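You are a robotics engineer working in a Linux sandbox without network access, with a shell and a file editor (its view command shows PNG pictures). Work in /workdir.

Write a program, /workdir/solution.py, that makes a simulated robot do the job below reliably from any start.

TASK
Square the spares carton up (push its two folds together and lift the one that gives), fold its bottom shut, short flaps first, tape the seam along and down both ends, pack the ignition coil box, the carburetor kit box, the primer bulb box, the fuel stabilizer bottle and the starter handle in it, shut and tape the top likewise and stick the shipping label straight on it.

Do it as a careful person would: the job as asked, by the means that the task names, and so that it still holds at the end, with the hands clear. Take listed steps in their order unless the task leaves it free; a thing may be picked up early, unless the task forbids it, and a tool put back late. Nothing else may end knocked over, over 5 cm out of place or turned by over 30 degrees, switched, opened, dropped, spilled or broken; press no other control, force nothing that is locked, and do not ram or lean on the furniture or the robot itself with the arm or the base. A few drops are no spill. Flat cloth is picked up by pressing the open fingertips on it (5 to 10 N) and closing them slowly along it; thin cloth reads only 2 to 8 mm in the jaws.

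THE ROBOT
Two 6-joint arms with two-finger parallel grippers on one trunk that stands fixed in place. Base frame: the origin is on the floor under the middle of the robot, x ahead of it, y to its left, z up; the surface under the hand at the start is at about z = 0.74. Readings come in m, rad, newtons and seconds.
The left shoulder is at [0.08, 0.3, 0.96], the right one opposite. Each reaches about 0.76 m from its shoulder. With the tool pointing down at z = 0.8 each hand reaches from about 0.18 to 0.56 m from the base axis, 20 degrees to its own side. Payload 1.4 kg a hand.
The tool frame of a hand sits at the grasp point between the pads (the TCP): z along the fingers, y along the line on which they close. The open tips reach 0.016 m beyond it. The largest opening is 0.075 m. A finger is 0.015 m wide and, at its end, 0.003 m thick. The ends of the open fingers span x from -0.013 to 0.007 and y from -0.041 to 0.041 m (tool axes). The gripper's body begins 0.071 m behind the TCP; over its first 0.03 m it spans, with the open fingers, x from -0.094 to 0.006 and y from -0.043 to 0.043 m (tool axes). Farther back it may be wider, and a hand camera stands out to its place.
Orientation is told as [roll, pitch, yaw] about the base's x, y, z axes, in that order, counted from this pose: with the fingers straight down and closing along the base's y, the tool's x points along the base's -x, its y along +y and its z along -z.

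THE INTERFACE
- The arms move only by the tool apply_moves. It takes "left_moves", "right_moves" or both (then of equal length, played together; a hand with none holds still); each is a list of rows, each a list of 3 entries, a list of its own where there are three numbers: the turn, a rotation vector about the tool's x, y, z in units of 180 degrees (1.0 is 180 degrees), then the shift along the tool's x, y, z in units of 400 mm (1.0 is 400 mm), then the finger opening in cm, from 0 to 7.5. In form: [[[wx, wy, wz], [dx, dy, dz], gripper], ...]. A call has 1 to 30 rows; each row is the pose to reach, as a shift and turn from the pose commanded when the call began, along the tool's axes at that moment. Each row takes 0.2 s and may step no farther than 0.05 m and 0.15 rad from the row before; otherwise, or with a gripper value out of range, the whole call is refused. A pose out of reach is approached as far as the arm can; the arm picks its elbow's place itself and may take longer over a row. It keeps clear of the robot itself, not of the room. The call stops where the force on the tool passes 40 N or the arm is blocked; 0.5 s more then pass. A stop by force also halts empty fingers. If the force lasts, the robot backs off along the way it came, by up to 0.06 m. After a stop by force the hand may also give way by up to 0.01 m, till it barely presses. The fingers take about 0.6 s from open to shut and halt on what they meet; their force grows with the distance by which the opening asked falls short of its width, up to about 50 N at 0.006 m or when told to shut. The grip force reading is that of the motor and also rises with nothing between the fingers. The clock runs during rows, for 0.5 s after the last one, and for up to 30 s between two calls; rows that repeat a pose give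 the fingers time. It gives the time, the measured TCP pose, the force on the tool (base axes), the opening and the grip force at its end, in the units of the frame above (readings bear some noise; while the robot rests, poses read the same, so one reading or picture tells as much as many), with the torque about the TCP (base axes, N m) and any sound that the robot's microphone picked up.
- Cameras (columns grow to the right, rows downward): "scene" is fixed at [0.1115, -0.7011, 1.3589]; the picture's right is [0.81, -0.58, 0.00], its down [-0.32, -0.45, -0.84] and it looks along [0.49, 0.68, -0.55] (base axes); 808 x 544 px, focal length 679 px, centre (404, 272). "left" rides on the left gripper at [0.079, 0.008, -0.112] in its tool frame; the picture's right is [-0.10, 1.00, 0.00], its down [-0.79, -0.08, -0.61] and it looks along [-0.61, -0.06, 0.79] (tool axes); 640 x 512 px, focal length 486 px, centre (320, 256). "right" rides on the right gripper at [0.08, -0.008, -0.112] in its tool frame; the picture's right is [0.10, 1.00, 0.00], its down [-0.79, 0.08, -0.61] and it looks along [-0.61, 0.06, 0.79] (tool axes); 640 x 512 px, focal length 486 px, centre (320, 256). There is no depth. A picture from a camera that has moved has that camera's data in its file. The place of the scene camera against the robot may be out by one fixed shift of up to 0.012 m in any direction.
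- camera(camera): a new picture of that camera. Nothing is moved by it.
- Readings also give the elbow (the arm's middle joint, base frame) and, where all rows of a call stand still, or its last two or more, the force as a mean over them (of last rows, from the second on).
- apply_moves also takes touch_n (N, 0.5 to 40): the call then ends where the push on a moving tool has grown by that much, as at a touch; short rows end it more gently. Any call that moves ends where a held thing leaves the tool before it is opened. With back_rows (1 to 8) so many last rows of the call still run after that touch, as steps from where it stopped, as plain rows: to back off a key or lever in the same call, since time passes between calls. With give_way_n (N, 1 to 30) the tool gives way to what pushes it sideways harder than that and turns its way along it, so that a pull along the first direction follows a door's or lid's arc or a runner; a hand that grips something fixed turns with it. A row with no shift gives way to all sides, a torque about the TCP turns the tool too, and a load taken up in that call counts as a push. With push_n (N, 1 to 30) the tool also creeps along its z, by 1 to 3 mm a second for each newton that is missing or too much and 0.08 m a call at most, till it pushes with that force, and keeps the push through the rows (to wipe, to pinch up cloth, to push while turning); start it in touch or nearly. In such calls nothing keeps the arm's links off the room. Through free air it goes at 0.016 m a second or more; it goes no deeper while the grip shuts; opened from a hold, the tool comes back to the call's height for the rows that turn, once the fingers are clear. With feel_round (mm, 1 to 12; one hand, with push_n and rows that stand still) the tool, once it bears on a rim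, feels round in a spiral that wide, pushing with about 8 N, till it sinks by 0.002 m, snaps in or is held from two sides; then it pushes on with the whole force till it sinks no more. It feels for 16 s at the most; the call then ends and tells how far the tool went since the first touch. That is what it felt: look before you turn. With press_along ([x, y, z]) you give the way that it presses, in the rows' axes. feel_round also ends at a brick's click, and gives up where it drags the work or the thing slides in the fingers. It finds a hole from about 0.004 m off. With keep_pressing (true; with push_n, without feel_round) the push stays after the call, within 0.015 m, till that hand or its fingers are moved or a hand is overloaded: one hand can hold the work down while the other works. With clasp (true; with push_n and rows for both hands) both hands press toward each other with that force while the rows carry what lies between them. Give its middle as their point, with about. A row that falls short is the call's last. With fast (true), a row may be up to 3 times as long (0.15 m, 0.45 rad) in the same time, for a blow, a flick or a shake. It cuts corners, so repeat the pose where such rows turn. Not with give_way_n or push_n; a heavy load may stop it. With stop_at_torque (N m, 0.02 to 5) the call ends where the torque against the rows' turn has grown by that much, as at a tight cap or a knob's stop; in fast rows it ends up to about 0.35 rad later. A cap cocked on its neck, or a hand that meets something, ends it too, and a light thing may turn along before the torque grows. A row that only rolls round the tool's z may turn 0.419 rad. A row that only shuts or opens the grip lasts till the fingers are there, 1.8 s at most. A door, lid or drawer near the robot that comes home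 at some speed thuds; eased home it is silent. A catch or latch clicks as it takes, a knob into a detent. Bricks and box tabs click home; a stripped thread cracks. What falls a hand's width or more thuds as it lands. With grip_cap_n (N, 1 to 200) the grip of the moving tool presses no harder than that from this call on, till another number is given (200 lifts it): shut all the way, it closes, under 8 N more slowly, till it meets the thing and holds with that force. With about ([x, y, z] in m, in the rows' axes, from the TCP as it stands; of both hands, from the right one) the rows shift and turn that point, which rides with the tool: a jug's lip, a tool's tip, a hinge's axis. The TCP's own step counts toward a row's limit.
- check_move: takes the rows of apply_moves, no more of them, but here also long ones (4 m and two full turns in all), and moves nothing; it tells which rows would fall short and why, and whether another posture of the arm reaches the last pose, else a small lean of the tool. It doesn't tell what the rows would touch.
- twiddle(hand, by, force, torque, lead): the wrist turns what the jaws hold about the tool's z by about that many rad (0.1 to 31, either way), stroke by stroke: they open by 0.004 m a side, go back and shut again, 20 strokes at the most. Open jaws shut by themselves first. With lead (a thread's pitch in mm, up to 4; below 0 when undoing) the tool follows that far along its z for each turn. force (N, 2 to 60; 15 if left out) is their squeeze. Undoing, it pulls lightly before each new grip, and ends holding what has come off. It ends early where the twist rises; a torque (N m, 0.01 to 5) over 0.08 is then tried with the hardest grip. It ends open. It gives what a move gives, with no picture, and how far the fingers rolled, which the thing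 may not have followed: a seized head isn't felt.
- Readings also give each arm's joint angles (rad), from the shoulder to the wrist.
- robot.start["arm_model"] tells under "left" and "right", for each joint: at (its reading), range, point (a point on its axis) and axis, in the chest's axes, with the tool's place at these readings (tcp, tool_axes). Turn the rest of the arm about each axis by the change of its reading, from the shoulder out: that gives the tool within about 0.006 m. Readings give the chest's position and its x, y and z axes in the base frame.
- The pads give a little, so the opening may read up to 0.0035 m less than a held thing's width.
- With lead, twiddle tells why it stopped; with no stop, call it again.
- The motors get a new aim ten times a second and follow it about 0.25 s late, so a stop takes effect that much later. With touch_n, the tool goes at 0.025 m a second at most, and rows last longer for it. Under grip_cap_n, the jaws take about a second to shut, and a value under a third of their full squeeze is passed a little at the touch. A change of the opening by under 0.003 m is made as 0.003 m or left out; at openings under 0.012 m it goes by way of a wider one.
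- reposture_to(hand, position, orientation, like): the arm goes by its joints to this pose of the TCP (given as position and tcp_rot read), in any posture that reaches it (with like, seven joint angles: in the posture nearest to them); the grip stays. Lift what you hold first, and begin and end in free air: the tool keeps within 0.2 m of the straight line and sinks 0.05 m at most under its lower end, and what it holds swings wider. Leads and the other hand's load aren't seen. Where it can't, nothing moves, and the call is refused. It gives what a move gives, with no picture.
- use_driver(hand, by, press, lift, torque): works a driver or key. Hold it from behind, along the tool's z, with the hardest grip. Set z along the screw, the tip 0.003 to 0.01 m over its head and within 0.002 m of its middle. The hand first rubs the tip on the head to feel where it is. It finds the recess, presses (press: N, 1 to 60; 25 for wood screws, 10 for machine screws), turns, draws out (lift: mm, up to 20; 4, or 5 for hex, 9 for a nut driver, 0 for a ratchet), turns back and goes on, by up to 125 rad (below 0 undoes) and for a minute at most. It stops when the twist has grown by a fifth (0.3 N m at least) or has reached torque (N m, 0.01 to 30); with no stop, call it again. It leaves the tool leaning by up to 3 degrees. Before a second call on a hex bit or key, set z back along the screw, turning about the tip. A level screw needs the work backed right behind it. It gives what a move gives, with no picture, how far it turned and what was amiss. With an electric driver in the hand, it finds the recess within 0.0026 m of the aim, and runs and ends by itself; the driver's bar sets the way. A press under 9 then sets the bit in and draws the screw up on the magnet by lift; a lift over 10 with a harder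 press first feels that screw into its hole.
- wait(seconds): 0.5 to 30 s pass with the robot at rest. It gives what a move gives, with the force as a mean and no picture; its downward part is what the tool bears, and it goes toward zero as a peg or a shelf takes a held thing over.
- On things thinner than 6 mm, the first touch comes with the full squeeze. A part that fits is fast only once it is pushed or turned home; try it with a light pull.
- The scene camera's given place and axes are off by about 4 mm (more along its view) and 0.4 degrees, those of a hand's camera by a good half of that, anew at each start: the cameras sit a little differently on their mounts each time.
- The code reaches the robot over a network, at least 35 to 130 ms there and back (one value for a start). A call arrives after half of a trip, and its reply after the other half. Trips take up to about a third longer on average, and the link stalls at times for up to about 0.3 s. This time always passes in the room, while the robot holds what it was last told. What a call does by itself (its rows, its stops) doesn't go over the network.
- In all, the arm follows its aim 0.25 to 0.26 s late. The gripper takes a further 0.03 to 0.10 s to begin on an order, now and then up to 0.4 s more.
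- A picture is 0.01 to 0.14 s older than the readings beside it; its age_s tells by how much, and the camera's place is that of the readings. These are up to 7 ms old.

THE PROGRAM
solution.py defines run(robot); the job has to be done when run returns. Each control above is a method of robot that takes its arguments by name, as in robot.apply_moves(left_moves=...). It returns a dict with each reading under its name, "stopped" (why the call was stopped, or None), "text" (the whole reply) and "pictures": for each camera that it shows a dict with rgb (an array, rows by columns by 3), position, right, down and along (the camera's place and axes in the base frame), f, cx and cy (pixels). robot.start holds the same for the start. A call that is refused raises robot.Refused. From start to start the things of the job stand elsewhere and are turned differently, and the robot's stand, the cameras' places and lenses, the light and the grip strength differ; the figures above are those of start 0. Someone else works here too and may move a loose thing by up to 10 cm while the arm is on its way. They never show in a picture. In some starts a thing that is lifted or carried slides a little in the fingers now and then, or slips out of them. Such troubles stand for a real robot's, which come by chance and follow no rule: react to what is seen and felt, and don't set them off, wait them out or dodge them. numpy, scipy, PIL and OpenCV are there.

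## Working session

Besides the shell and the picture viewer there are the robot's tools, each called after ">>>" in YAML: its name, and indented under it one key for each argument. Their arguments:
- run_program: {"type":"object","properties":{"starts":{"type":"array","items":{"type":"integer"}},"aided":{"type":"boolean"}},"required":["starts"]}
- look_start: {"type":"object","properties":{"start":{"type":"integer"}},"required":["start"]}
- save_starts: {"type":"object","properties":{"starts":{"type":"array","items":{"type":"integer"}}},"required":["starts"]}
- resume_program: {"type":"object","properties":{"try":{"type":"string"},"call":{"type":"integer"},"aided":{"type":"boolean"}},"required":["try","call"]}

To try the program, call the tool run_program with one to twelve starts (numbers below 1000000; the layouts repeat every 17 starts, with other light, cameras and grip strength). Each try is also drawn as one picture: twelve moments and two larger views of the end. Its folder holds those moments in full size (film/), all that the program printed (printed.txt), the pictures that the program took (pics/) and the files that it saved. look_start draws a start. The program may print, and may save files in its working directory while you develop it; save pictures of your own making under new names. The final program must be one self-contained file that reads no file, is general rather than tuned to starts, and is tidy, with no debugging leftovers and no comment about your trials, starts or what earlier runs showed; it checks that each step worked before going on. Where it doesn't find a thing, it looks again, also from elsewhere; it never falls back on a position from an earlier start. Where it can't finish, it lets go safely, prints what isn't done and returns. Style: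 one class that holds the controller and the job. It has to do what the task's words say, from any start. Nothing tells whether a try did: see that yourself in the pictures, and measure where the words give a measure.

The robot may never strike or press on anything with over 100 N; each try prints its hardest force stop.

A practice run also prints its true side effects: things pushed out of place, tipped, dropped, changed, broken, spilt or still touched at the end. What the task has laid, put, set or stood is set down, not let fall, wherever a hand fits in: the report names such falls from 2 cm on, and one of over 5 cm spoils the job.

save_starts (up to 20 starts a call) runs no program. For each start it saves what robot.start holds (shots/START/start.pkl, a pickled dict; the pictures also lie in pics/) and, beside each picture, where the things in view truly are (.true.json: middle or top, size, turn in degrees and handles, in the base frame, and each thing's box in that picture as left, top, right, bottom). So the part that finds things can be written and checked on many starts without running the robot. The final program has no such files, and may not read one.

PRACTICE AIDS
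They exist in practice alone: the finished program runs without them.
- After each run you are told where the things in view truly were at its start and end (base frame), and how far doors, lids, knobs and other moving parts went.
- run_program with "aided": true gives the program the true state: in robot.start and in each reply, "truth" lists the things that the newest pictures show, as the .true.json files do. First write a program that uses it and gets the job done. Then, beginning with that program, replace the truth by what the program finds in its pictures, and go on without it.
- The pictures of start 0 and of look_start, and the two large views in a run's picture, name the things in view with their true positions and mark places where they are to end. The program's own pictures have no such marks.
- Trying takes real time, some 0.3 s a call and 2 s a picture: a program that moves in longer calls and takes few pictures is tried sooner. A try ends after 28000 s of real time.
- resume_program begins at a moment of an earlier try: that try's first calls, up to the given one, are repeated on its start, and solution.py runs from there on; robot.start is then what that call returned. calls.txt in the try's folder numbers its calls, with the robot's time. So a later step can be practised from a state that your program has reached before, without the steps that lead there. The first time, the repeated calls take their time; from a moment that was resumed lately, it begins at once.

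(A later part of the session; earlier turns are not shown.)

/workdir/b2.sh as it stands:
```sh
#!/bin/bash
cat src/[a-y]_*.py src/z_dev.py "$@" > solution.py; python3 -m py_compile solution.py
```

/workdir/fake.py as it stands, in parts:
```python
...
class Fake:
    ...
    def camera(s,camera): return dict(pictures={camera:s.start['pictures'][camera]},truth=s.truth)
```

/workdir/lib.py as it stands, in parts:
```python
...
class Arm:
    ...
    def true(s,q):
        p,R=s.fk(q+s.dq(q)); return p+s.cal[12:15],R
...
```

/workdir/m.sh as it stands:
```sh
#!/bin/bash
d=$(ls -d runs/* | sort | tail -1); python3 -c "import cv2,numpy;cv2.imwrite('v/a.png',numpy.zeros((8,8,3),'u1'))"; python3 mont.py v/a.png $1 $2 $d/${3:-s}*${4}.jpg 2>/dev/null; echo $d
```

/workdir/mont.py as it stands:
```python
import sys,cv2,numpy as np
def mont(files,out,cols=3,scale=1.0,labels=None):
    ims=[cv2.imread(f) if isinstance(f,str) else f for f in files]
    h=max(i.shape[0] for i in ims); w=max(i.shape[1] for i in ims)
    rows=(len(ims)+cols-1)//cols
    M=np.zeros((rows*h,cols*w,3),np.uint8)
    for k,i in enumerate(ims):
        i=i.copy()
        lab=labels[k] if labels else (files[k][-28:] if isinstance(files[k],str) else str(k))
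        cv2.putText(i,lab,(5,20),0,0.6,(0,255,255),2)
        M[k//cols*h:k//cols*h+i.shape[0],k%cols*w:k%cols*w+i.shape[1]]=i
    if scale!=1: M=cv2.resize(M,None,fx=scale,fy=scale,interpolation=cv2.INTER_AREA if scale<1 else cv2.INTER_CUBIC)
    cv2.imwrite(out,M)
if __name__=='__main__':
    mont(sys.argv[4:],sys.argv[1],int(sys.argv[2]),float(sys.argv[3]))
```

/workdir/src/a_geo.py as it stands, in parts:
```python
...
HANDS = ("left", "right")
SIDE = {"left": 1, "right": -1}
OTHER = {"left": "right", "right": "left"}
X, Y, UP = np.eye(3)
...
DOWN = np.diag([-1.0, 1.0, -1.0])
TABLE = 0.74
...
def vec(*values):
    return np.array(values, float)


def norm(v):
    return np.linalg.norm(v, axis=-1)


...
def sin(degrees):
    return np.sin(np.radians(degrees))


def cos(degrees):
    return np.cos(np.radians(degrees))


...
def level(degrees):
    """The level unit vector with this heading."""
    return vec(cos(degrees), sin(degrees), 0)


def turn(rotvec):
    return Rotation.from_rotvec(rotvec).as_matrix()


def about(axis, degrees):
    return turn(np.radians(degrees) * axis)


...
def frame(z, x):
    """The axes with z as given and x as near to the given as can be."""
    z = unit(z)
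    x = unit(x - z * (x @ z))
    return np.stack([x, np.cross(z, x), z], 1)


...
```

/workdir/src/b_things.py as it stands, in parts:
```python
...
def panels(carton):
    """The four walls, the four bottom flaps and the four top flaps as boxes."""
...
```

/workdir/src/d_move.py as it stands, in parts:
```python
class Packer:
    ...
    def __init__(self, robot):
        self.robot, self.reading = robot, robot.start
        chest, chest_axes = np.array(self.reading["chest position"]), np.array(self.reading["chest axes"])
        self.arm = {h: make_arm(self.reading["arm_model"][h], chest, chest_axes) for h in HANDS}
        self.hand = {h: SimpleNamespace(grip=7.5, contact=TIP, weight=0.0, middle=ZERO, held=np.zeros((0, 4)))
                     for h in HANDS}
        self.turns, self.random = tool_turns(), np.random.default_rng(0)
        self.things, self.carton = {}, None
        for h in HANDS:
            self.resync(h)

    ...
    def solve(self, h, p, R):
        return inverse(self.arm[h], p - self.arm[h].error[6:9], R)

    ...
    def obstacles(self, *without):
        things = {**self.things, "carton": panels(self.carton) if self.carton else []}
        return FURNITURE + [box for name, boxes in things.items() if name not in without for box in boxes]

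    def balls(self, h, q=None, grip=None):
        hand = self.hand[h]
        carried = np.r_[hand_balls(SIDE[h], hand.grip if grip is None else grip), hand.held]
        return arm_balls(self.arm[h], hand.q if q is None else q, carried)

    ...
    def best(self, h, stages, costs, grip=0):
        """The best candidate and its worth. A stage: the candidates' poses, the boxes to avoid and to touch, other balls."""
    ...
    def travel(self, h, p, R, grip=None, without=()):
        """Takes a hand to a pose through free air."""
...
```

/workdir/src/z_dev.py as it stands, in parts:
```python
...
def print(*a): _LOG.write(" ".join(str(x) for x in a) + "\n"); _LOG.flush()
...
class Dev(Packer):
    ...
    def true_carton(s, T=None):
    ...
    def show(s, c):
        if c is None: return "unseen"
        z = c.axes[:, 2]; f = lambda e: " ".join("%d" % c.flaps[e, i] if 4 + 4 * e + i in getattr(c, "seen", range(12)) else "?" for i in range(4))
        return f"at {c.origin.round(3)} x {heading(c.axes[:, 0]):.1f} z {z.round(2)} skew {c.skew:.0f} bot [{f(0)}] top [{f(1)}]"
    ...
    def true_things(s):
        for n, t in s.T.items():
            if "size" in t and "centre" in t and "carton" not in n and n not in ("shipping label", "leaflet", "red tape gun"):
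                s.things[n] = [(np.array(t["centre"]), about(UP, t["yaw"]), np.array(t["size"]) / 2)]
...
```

```bash
cd /workdir; cut -c1-150 $(ls -d runs/* | tail -1)/log.txt; ./m.sh 4 0.6 s
```

```text
[0.3799 0.0018 0.9136] [ 0.0046  1.     -0.    ]
4987 1.2984273744374377 [-0.0508 -0.4216 -0.9053]
== over #356 at [0.38  0.002 0.864] x -90.2 z [ 0. -0. -1.] skew 88 bot [90 93 90 91] top [1 0 0 ?]
   label {'centre': [0.375, 0.023, 0.984], 'yaw': -1.0, 'tilt': 42, 'foot_top_z': [0.947, 1.02]}
== a42 #358 at [0.38  0.002 0.864] x -90.2 z [ 0. -0. -1.] skew 88 bot [90 93 90 91] top [1 0 0 ?]
   label {'centre': [0.373, 0.022, 0.954], 'yaw': -1.0, 'tilt': 42, 'foot_top_z': [0.917, 0.991]}
== a20 #360 at [0.38  0.002 0.864] x -90.2 z [ 0. -0. -1.] skew 88 bot [90 93 90 91] top [1 0 0 ?]
   label {'centre': [0.38, 0.006, 0.935], 'yaw': -3.0, 'tilt': 21, 'foot_top_z': [0.914, 0.957]}
  #361 t=458.9 l pt [0.379 0.1   0.952] e [-1.5 -1.8 -3.6] deg [ 0.   0.7 -0.1] F [1.9, -0.9, 0.8] w 0.0 28.7 cmd [-14.   5.  -7.] [1.4 4.7 1. ]
  #361 t=458.9 r pt [ 0.383 -0.044  0.924] e [ 3.1 -3.8  1.9] deg [-0.5 -0.1 -1.4] F [0.0, -0.8, 1.7] w 0.0002 51.8 cmd [0. 2. 2.] [-0.9 -0.8 -0.3]
== a5 #363 at [0.38  0.002 0.864] x -90.0 z [ 0.  0. -1.] skew 88 bot [90 93 90 91] top [1 0 0 ?]
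   label {'centre': [0.38, 0.003, 0.924], 'yaw': -3.0, 'tilt': 1, 'foot_top_z': [0.914, 0.935]}
  #364 t=462.1 l pt [0.379 0.042 0.918] e [-0.7  0.1  2.9] deg [ 0.1 -0.4  0.2] F [-0.2, 0.4, 5.3] w 0.0 28.3 cmd [ 4. -2.  8.] [-1.1 -1.3 -0. ]
  #364 t=462.1 r pt [ 0.382 -0.043  0.924] e [ 2.4 -3.5  1.3] deg [-0.3  0.4 -1.4] F [1.0, -0.3, -0.5] w 0.0002 51.9 cmd [ 0.  5. 11.] [ 1.1 -1.9  0.8
== press #365 at [0.38  0.002 0.864] x -90.3 z [-0. -0. -1.] skew 88 bot [90 93 90 90] top [0 0 0 ?]
   label {'centre': [0.379, 0.003, 0.924], 'yaw': -3.0, 'tilt': 0, 'foot_top_z': [0.914, 0.934]}
MARK press call 366 t 463.2
  #368 t=466.3 l pt [0.38  0.042 0.918] e [-0.3 -0.2  3. ] deg [ 0.  -0.5  0.3] F [-0.4, 0.6, 8.7] w 0.0 29.0 cmd [ 0.  1. -1.] [-0.   0.  -0.1]
  #368 t=466.3 r pt [ 0.383 -0.084  0.92 ] e [ 3.2 -4.7 -2.4] deg [-1.   0.2 -1.3] F [-0.5, -0.2, -0.2] w 0.0101 0.1 cmd [1. 1. 0.] [-0.3 -0.9 -0.3]
== out #370 at [0.38  0.002 0.864] x -90.3 z [ 0. -0. -1.] skew 88 bot [90 93 90 90] top [0 0 0 ?]
   label {'centre': [0.379, 0.001, 0.914], 'yaw': -3.0, 'tilt': 0, 'foot_top_z': [0.913, 0.915]}
  #372 t=471.8 l pt [ 0.381 -0.047  0.927] e [0.8 1.4 1.6] deg [ 0.5 -0.5  0.6] F [-1.7, 1.3, -0.2] w 0.0 28.5 cmd [13. -6.  7.] [-2.1 -3.2  0.2]
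== rub #373 at [ 0.379 -0.078  0.864] x -89.9 z [-0. -0. -1.] skew 88 bot [90 93 90 90] top [0 0 0 ?]
   label {'centre': [0.378, -0.079, 0.914], 'yaw': -3.0, 'tilt': 0, 'foot_top_z': [0.914, 0.915]}
  #374 t=476.6 l pt [ 0.353 -0.044  0.92 ] e [-1.8  4.1 -5.6] deg [1.6 0.6 0.7] F [-0.4, 0.3, -0.7] w 0.0 28.9 cmd [ 3.  2. -4.] [ 0.5 -0.1  0.5]
== rub #375 at [ 0.364 -0.15   0.864] x -72.0 z [ 0.  0. -1.] skew 88 bot [90 93 90 90] top [? ? 0 ?]
   label {'centre': [0.363, -0.151, 0.914], 'yaw': 15.0, 'tilt': 0, 'foot_top_z': [0.914, 0.915]}
  #376 t=481.7 l pt [ 0.402 -0.043  0.915] e [ -2.7   5.3 -10.3] deg [2.  0.9 0.6] F [-1.0, 0.8, -0.5] w 0.0 27.9 cmd [ 6.  1. -5.] [-0.  -1.   0.3]
== rub #377 at [ 0.37  -0.165  0.869] x -71.2 z [-0.01  0.05 -1.  ] skew 88 bot [90 93 90 90] top [? ? 0 ?]
   label {'centre': [0.37, -0.17, 0.919], 'yaw': 16.0, 'tilt': 3, 'foot_top_z': [0.916, 0.923]}
== done #380 at [ 0.369 -0.162  0.864] x -71.2 z [-0. -0. -1.] skew 88 bot [90 93 90 90] top [? ? 0 ?]
   label {'centre': [0.369, -0.164, 0.914], 'yaw': 16.0, 'tilt': 0, 'foot_top_z': [0.914, 0.915]}
runs/038_start3
```

View /workdir/v/a.png

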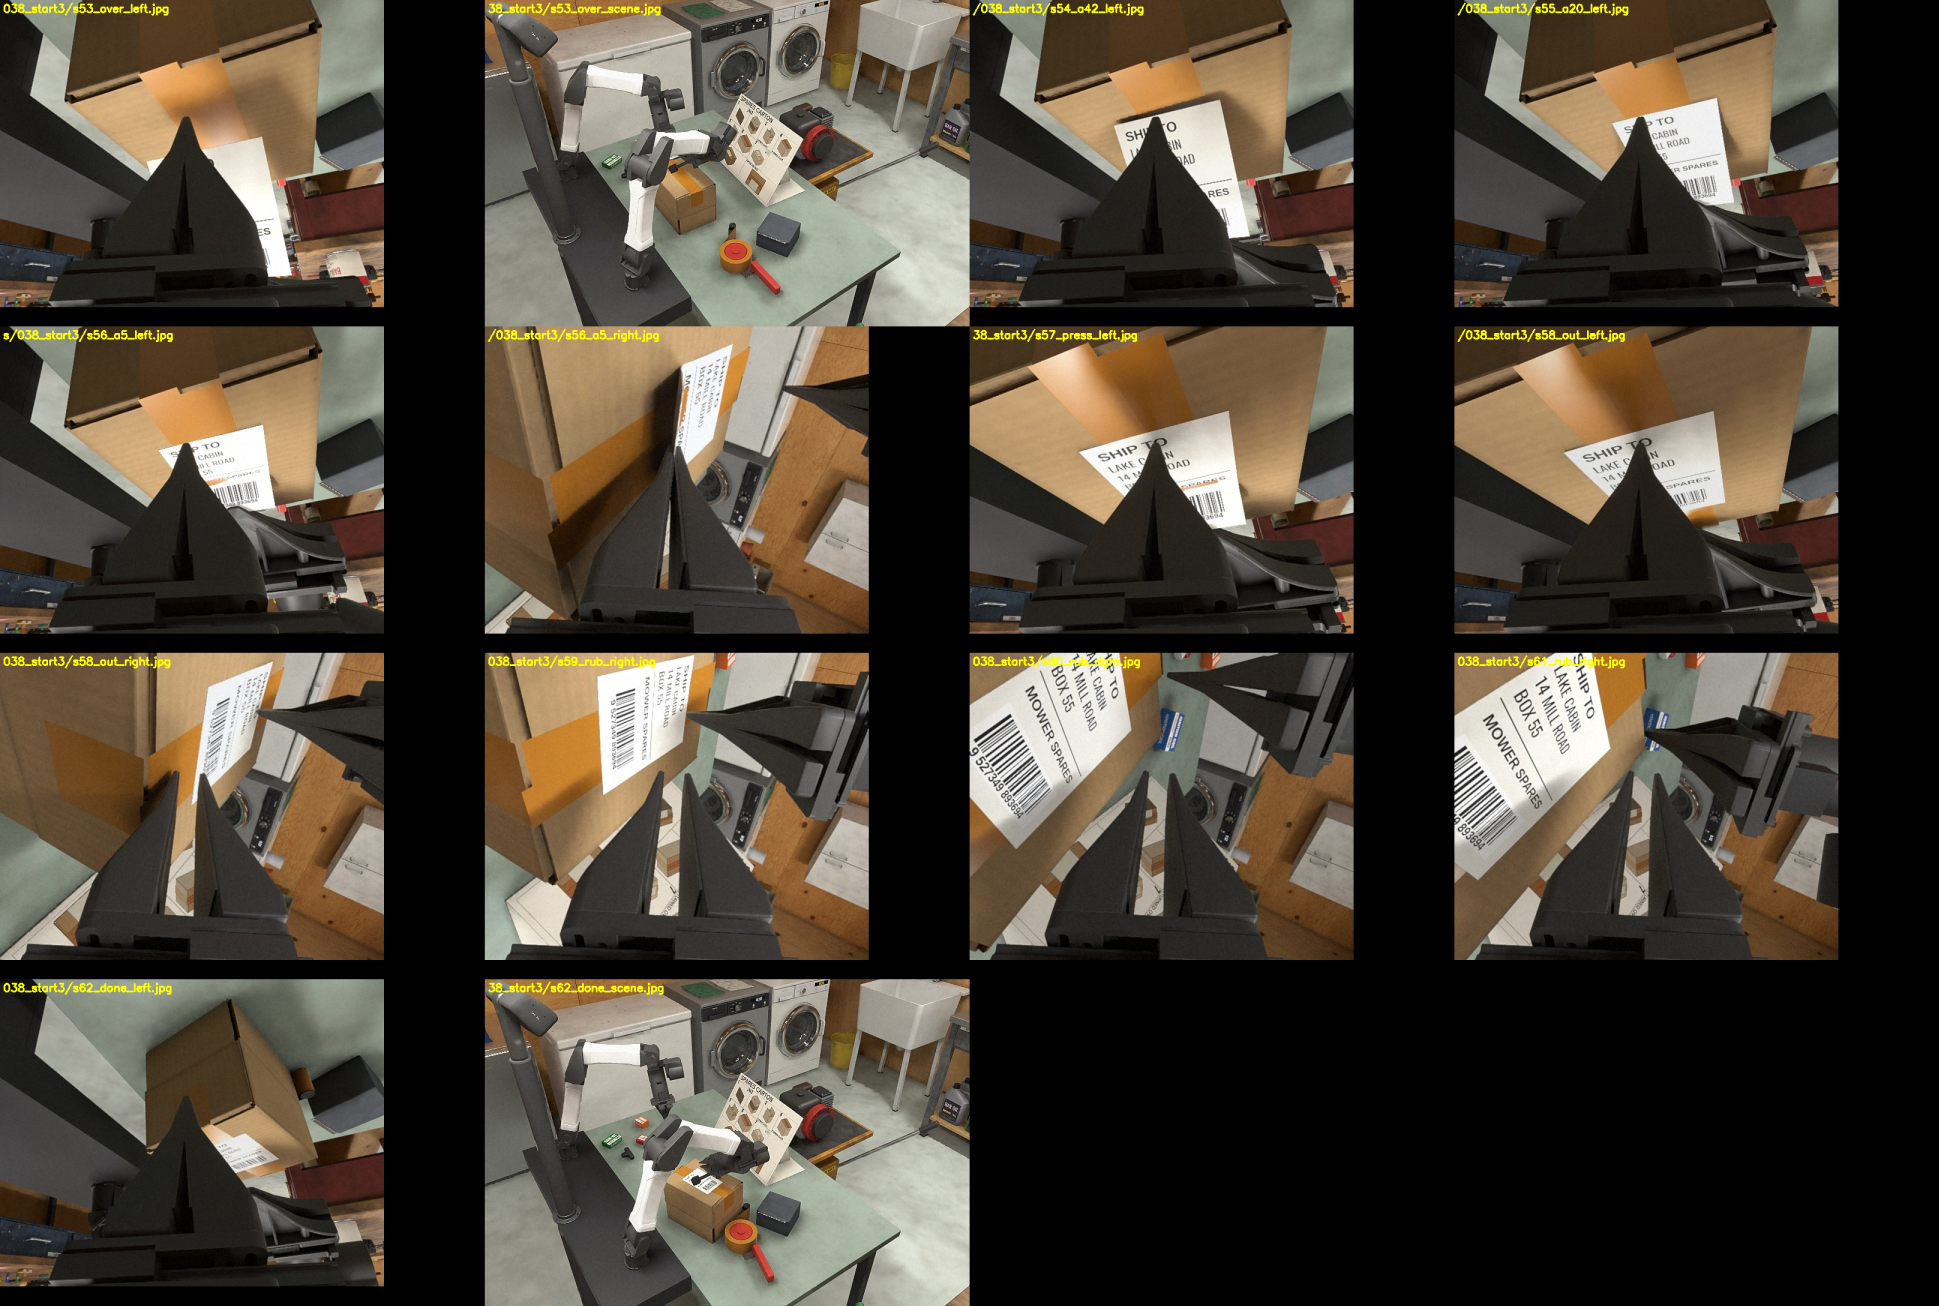

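```bash
cd /workdir
cat > lay.py <<'EOF'
import json,glob,cv2,numpy as np
def truth(s):
    T={}
    for f in glob.glob(f'shots/{s}/pics/*.true.json'):
        j=json.load(open(f)); j=j if isinstance(j,list) else j.get('things',j)
        for t in j: T[t['name']]=t
    return T
if __name__=='__main__':
  ims=[]
  for s in range(17):
    T=truth(s); im=np.full((300,400,3),255,'u1'); f=lambda p:(int(200-p[1]*300),int(280-p[0]*300))
    def rect(c,sz,yaw,col,off=(0,0)):
        a=np.radians(yaw); R=np.array([[np.cos(a),-np.sin(a)],[np.sin(a),np.cos(a)]])
        P=[f(np.array(c[:2])+R@(np.array([x*sz[0]/2,y*sz[1]/2])+off)) for x,y in((1,1),(1,-1),(-1,-1),(-1,1))]; cv2.polylines(im,[np.array(P)],True,col,1,cv2.LINE_AA)
    rect((.05,0),(.22,.86),0,(150,150,150))
    for y in(.3,-.3): cv2.circle(im,f((.06,y)),int(.53*300),(220,220,220))
    cv2.circle(im,f((.41,-.02)),int(.13*300),(200,200,255))
    for n,t in T.items():
        if n=='spares carton': rect(t['centre'],(.36,.247),t['yaw'],(0,120,200),(.075,0)); rect(t['centre'],(.21,.096),t['yaw'],(0,120,200))
        elif 'carton' in n or 'size' not in t: continue
        elif 'gun' in n: rect(t['centre'],(.31,.12),t['yaw'],(0,0,255))
        else: rect(t['centre'],t['size'],t['yaw'],{'i':(255,0,0),'c':(0,160,0),'p':(0,140,255),'f':(0,0,200)}.get(n[0],(0,0,0)))
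    c=json.load(open(glob.glob(f'shots/{s}/pics/*scene.json')[0]))
    cv2.putText(im,f"{s} cam {np.round(c['position'],2)}",(3,14),0,.45,(0,0,0)); ims.append(im)
  ims+=[ims[0]*0]*3; cv2.imwrite('v/a.png',np.vstack([np.hstack(ims[i:i+5]) for i in range(0,20,5)]))
EOF
python3 lay.py; python3 mont.py v/b.png 4 0.6 $(for s in $(seq 0 16); do ls shots/$s/pics/*scene.png | head -1; done)
```

```text
(no output)
```

View /workdir/v/a.png

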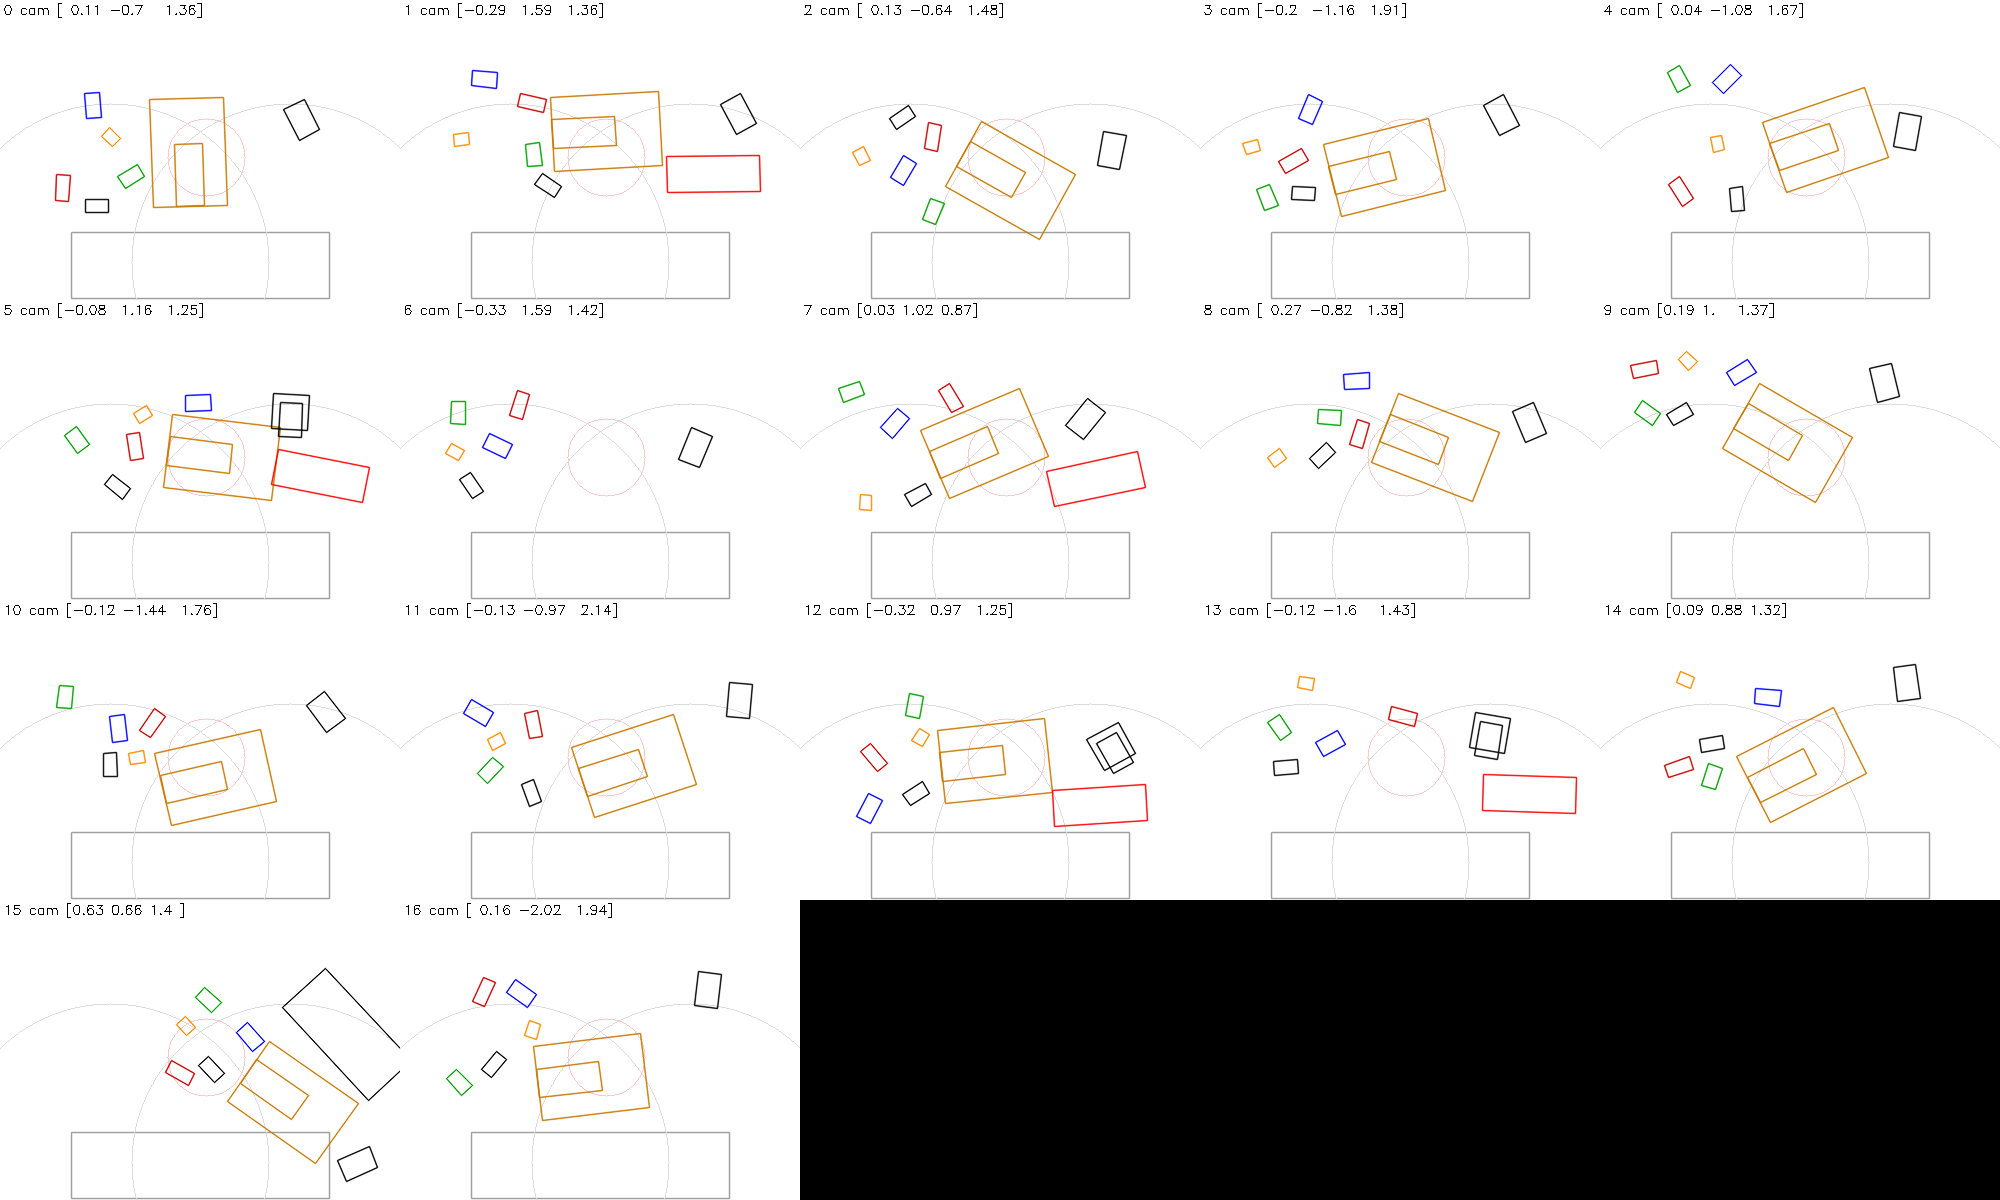

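View /workdir/v/b.png

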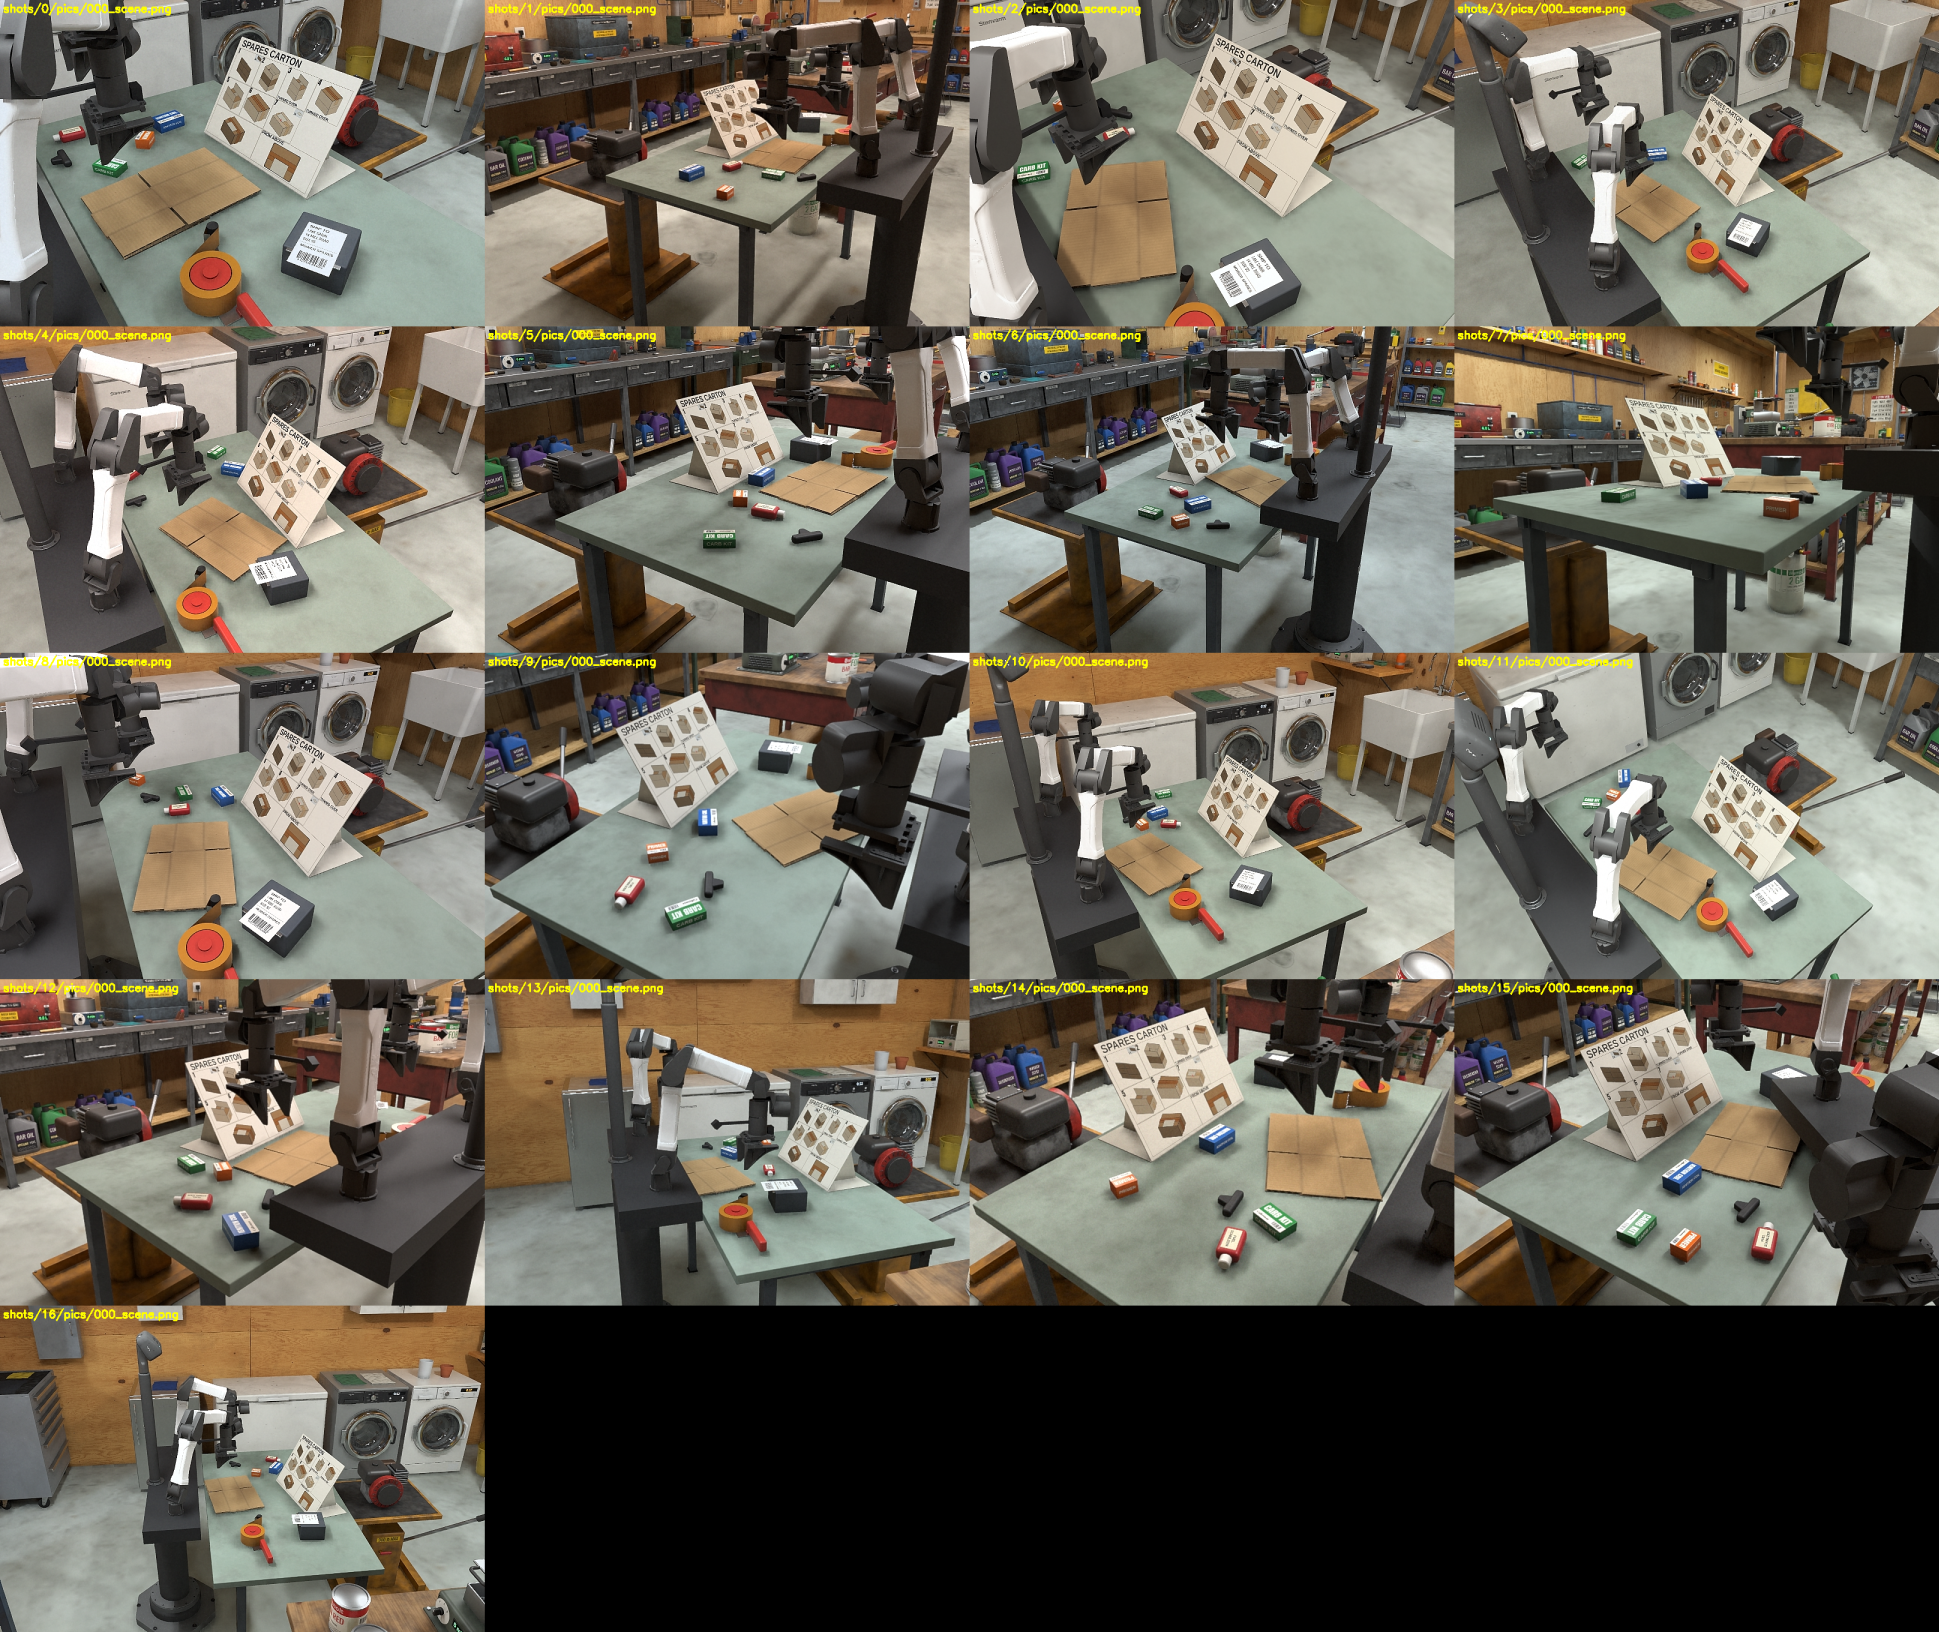

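```bash
cd /workdir; python3 - <<'EOF'
import json,glob,cv2,numpy as np
from lay import truth
T=truth(0)
for n,t in T.items():
    if 'carton' not in n: print({k:v for k,v in t.items() if k!='box'})
print(truth(15)['leaflet']); print(truth(12)['red tape gun'])
ims=[]
for s in range(17):
    for cam in('left',):
        f=glob.glob(f'shots/{s}/pics/*{cam}.png')[0]; j=json.load(open(f[:-4]+'.true.json')); im=cv2.imread(f)
        for t in j:
            if t['name'] in('starter handle','fuel stabilizer bottle','primer bulb box','carburetor kit box','ignition coil box'):
                b=t.get('box') or t.get('picture_box') or [v for k,v in t.items() if 'box' in k][0]
                if b[0]>5 and b[1]>5 and b[2]<635 and b[3]<400:
                    cx,cy=int((b[0]+b[2])/2),int((b[1]+b[3])/2); c=cv2.getRectSubPix(im,(160,160),(cx,cy)); cv2.putText(c,f"{s} {t['yaw']}",(2,12),0,.45,(0,255,255)); ims.append((t['name'],c))
ims=[c for n,c in sorted(ims,key=lambda x:x[0])][:40]; print(len(ims)); ims+=[ims[0]*0]*(-len(ims)%10)
cv2.imwrite('v/a.png',np.vstack([np.hstack(ims[i:i+10]) for i in range(0,len(ims),10)]))
EOF
```

```text
{'name': 'ignition coil box', 'centre': [0.581, 0.357, 0.758], 'size': [0.085, 0.052, 0.036], 'yaw': 4.0, 'tilt': 0, 'foot_top_z': [0.74, 0.776]}
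{'name': 'carburetor kit box', 'centre': [0.346, 0.229, 0.752], 'size': [0.075, 0.048, 0.024], 'yaw': 122.0, 'tilt': 0, 'foot_top_z': [0.74, 0.764]}
{'name': 'primer bulb box', 'centre': [0.476, 0.297, 0.756], 'size': [0.05, 0.04, 0.032], 'yaw': -134.0, 'tilt': 0, 'foot_top_z': [0.74, 0.772]}
{'name': 'fuel stabilizer bottle', 'centre': [0.307, 0.458, 0.753], 'size': [0.088, 0.044, 0.026], 'yaw': 176.0, 'tilt': 0, 'foot_top_z': [0.74, 0.766]}
{'name': 'starter handle', 'centre': [0.248, 0.343, 0.75], 'size': [0.078, 0.044, 0.02], 'yaw': -90.0, 'tilt': 0, 'foot_top_z': [0.74, 0.76]}
{'name': 'shipping label', 'centre': [0.534, -0.339, 0.815], 'size': [0.076, 0.114, 0.0], 'yaw': -63.0, 'tilt': 0, 'foot_top_z': [0.814, 0.816]}
{'name': 'leaflet', 'centre': [0.486, -0.49, 0.873], 'size': [0.42, 0.193, 0.265], 'yaw': -137.0, 'tilt': 0, 'foot_top_z': [0.74, 1.005]}
{'name': 'red tape gun', 'centre': [0.248, -0.333, 0.769], 'size': [0.307, 0.125, 0.058], 'yaw': 94.0, 'tilt': 0, 'foot_top_z': [0.74, 0.798], 'handles': [[0.271, -0.425, 0.769]]}Traceback (most recent call last):
  File "<stdin>", line 12, in <module>
TypeError: string indices must be integers, not 'str'
```

View /workdir/v/a.png

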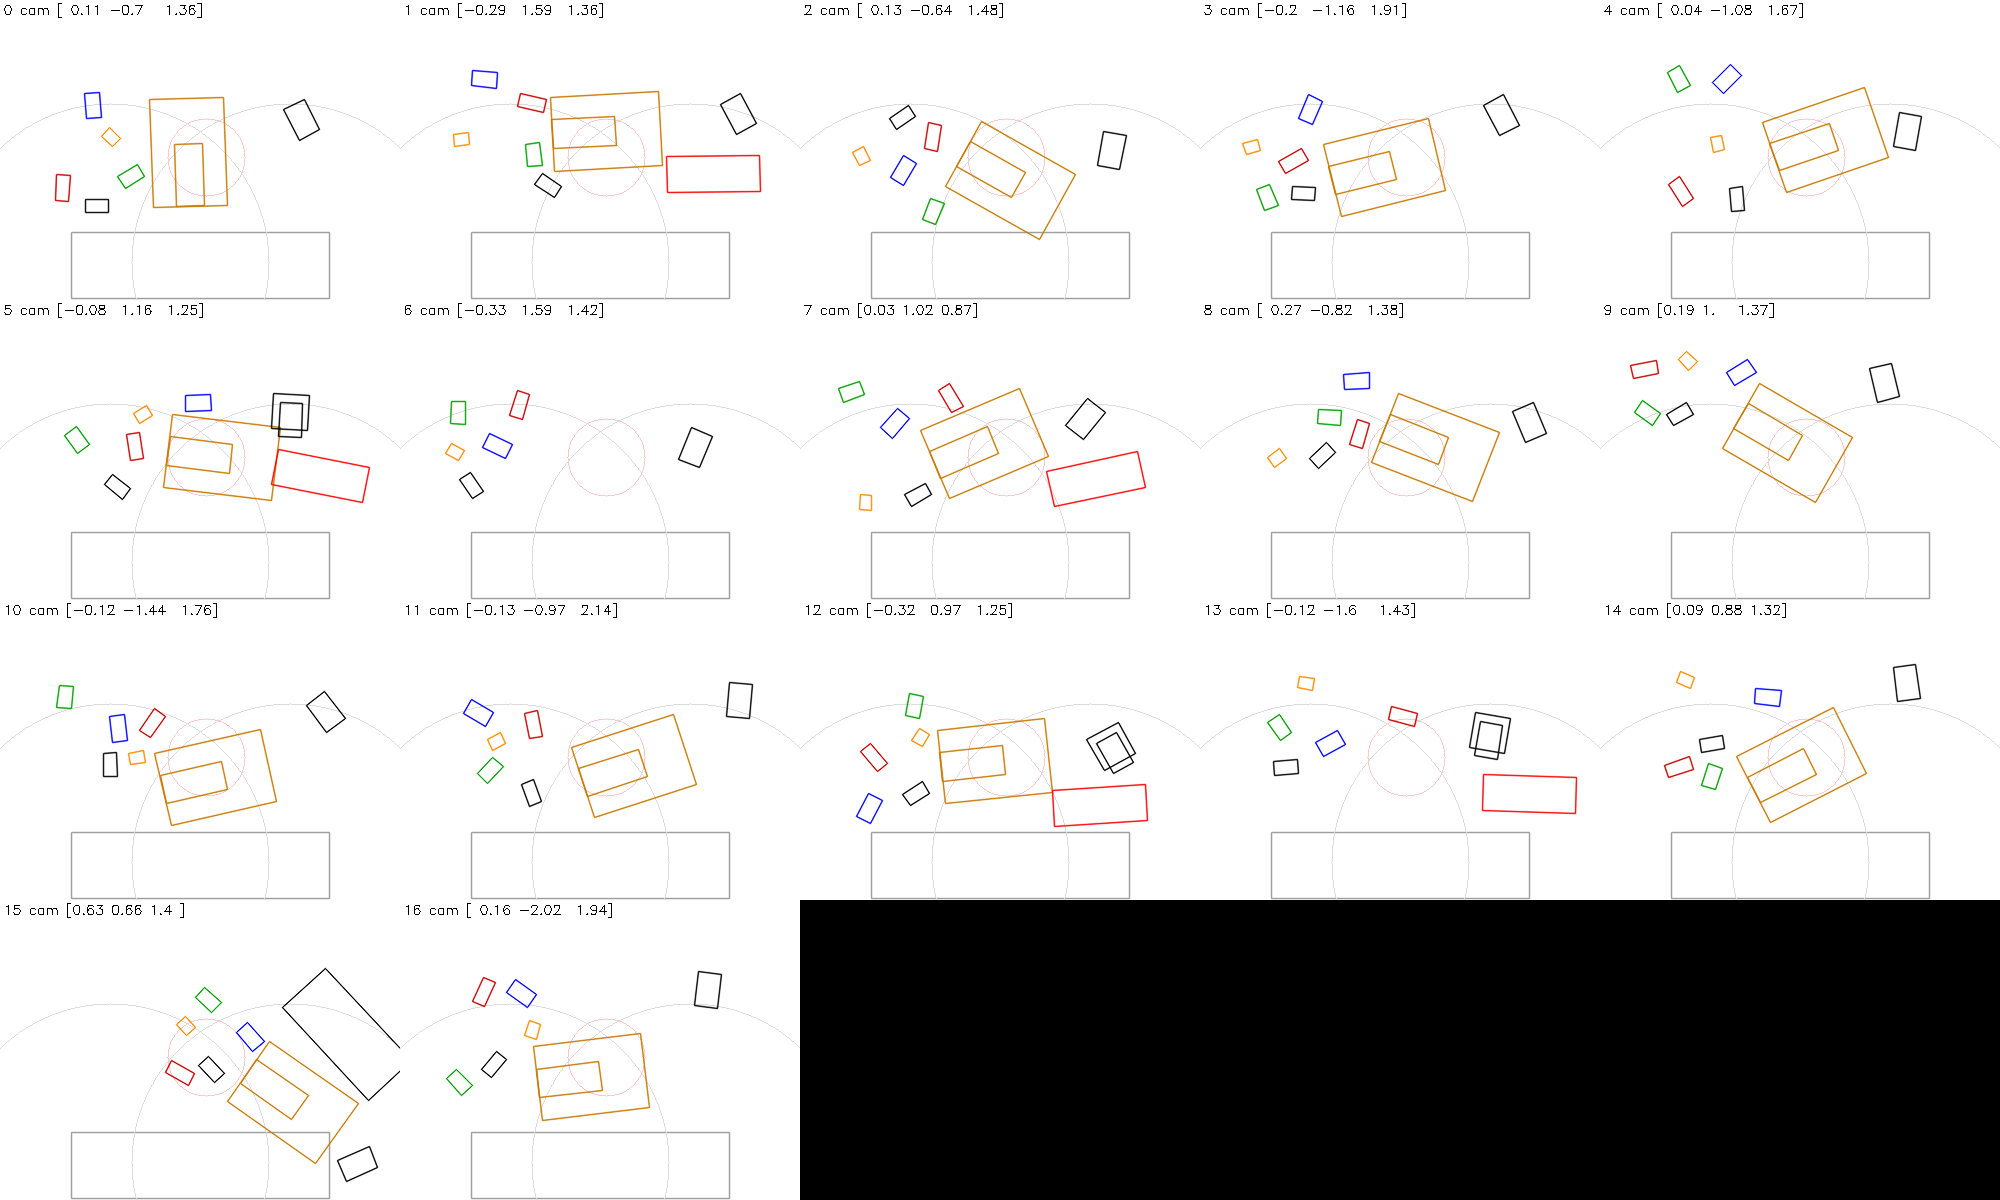

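```bash
cd /workdir; df -h . | tail -1; du -sh runs; ls runs/038_start3/pics | head -5; cat runs/038_start3/pics/$(ls runs/038_start3/pics | grep json | head -1) | head -30; python3 - <<'EOF'
import pickle
for s in range(17):
    r=pickle.load(open(f'shots/{s}/start.pkl','rb')); print(s,r['left_position'],r['right_position'],r['right_tcp_rot'],r['chest position'],[round(r['pictures'][c]['f']) for c in('left','right','scene')])
print({k:(v if k!='rgb' else v.shape) for k,v in r['pictures']['left'].items()})
EOF
```

```text
/dev/vda        252G  2.2G   79G   3% /
707M	runs
416_left.json
416_left.png
417_scene.json
417_scene.png
419_left.json
{"position": [0.4152, 0.2237, 1.0344], "right": [0.9438, -0.322, 0.075], "down": [-0.2127, -0.4174, 0.8834], "along": [-0.2531, -0.8498, -0.4624], "f": 486.4, "cx": 320.0, "cy": 256.0, "age_s": 0.037}0 [0.327, 0.2984, 0.9992] [0.2721, -0.0091, 0.9567] [0.017, 0.002, 0.007] [-0.0, -0.0001, 0.9601] [486, 486, 679]
1 [0.223, 0.5076, 1.0211] [0.2732, -0.0311, 0.983] [-0.002, -0.014, 0.007] [0.0, -0.0001, 0.9601] [486, 486, 747]
2 [0.3093, 0.2487, 0.9556] [0.27, -0.0533, 0.9563] [0.004, -0.014, 0.004] [0.0, 0.0002, 0.9601] [486, 486, 664]
3 [0.2777, 0.3293, 1.0291] [0.2717, 0.0083, 0.9571] [0.021, 0.002, 0.007] [-0.0002, 0.0001, 0.9599] [486, 486, 747]
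4 [0.3428, 0.1998, 0.9552] [0.3242, -0.0888, 0.9562] [0.0, -0.017, 0.007] [0.0001, 0.0001, 0.9598] [486, 486, 718]
5 [0.329, 0.218, 1.0005] [0.3559, -0.4815, 0.9546] [-0.024, -0.007, -0.004] [0.0, -0.0001, 0.96] [486, 486, 747]
6 [0.3202, 0.3469, 1.0316] [0.273, -0.0026, 0.9571] [0.019, -0.002, 0.003] [0.0001, -0.0002, 0.9601] [486, 486, 747]
7 [0.2693, 0.2921, 1.0294] [0.2716, -0.0239, 0.9564] [0.01, -0.002, 0.005] [0.0001, -0.0, 0.9601] [486, 486, 563]
8 [0.3554, 0.1796, 0.956] [0.2508, -0.104, 1.0166] [0.021, -0.002, 0.005] [-0.0001, -0.0, 0.9601] [486, 486, 549]
9 [0.1979, 0.5227, 1.0113] [0.2724, -0.0036, 0.9569] [0.016, 0.0, 0.005] [0.0002, -0.0001, 0.96] [486, 486, 666]
10 [0.2291, 0.5065, 0.9788] [0.2692, -0.054, 0.956] [0.0, -0.012, 0.003] [-0.0001, -0.0002, 0.96] [486, 486, 747]
11 [0.293, 0.5616, 0.9565] [0.3219, -0.0934, 0.9572] [0.025, -0.016, 0.002] [0.0001, 0.0001, 0.96] [486, 486, 747]
12 [0.291, 0.2697, 0.9553] [0.3069, -0.3776, 0.952] [-0.014, 0.014, -0.005] [-0.0001, 0.0001, 0.96] [486, 486, 747]
13 [0.1903, 0.5229, 0.9784] [0.3041, -0.3819, 0.9527] [-0.002, 0.016, -0.005] [0.0001, -0.0, 0.9599] [486, 486, 747]
14 [0.2982, 0.2581, 1.0194] [0.2711, -0.0235, 0.957] [0.016, 0.0, 0.009] [0.0, -0.0001, 0.96] [486, 486, 707]
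15 [0.3136, 0.3559, 0.9548] [0.273, -0.366, 0.9551] [0.007, -0.011, 0.012] [0.0001, -0.0001, 0.9599] [486, 486, 747]
16 [0.3333, 0.276, 0.9546] [0.2718, -0.0158, 0.9563] [0.014, 0.002, 0.005] [0.0002, 0.0, 0.9602] [486, 486, 747]
{'position': array([0.2535, 0.2834, 1.0663]), 'right': array([0.1002, 0.995 , 0.0071]), 'down': array([ 0.7862, -0.0835,  0.6123]), 'along': array([ 0.6098, -0.0558, -0.7906]), 'f': 486.4, 'cx': 320.0, 'cy': 256.0, 'age_s': 0.035, 'rgb': (512, 640, 3)}
```

```bash
cd /workdir; cat > e23.py <<'EOF'
def viewpoints(d,h,target,dist,steep):
    s=SIDE[h]; C=frame(vec(-.61,-.06*s,.79),vec(-.1*s,1,0))@about(X,-12)
    out=np.array([level(az)*cos(el)+UP*sin(el) for az in range(0,360,20) for el in steep])
    R=(np.array([frame(-o,np.cross(o,UP)) for o in out])[:,None]@turn(np.outer(np.radians(np.arange(0,360,30)),UP))@C.T).reshape(-1,3,3)
    return np.repeat(target+dist*out,12,0)-R@vec(.079,.008*s,-.112),R
def run(robot):
    d=Dev(robot); data=[]; t0=_time.time()
    def shot(c,tag):
        r=d.robot.camera(camera=c); p=dict(r['pictures'][c]); p['rgb']=cv2.imencode('.png',np.ascontiguousarray(p['rgb']))[1]
        data.append(dict(cam=c,tag=tag,pic=p,truth=r.get('truth'),reading={k:v for k,v in d.reading.items() if k not in('pictures','truth','arm_model')}))
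    def view(h,target,dist,steep,tag,seen=None):
        P,R=viewpoints(d,h,target,dist,steep); q=d.solve(h,P,R)[0]
        cost=.2*np.abs(q-d.hand[h].q).sum(1) if not seen else -.5*np.min([norm((q-s)*vec(1,1,1,1,1,.6)) for s in seen],0)
        k,w=d.best(h,[(P,R,d.obstacles(),(),d.balls(OTHER[h]))],cost,7.5)
        if k is None: print('no view',h,tag); return
        try: d.travel(h,P[k],R[k],7.5)
        except RuntimeError as e: print(e); return
        shot(h,tag)
        if seen is not None: seen.append(q[k])
    def park(h): d.travel(h,vec(.06,.3*SIDE[h],1.08)+.22*level(35*SIDE[h]),about(UP,35*SIDE[h])@DOWN)
    try:
        d.things['slab']=[(vec(.3,0,.85),np.eye(3),vec(.8,.9,.16))]
        for h in HANDS: park(h)
        shot('scene','scene')
        for h in HANDS:
            for sw,r in((25,.3),(10,.55),(-30,.55),(-45,.3)): view(h,vec(.06,.3*SIDE[h],TABLE)+r*level(sw*SIDE[h]),.52,(55,65,75),'survey')
            park(h)
        del d.things['slab']; d.true_things(); d.carton=d.true_carton(d.T); print(d.show(d.carton),list(d.T))
        t=d.T.get('leaflet'); d.things['leaflet']=[(np.array(t['centre']),about(UP,t['yaw']),np.array(t['size'])/2)] if t else [(vec(.72,0,.873),np.eye(3),vec(.12,.35,.133))]
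        d.things['low']=[(vec(.3,0,.76),np.eye(3),vec(.8,.9,.06))]
        mid=np.mean([b[0] for b in panels(d.carton)],0)
        for h in HANDS:
            seen=[]
            for i in range(8): view(h,mid,(.4,.3)[i%2],(35,50,65,80),'cal',seen)
            for n in {'left':['starter handle','fuel stabilizer bottle','primer bulb box','carburetor kit box','ignition coil box'],'right':['red tape gun','shipping label']}[h]:
                if n in d.T: view(h,np.array(d.T[n]['centre']),.3 if 'gun' in n else .25,(50,65,80),n)
            park(h)
    finally:
        st=dict(robot.start); st.pop('pictures'); pickle.dump((st,data,d.T),open('data.pkl','wb')); print('real',_time.time()-t0,t0,d.reading['t'])
EOF
./b2.sh e23.py
```

```text
(no output)
```

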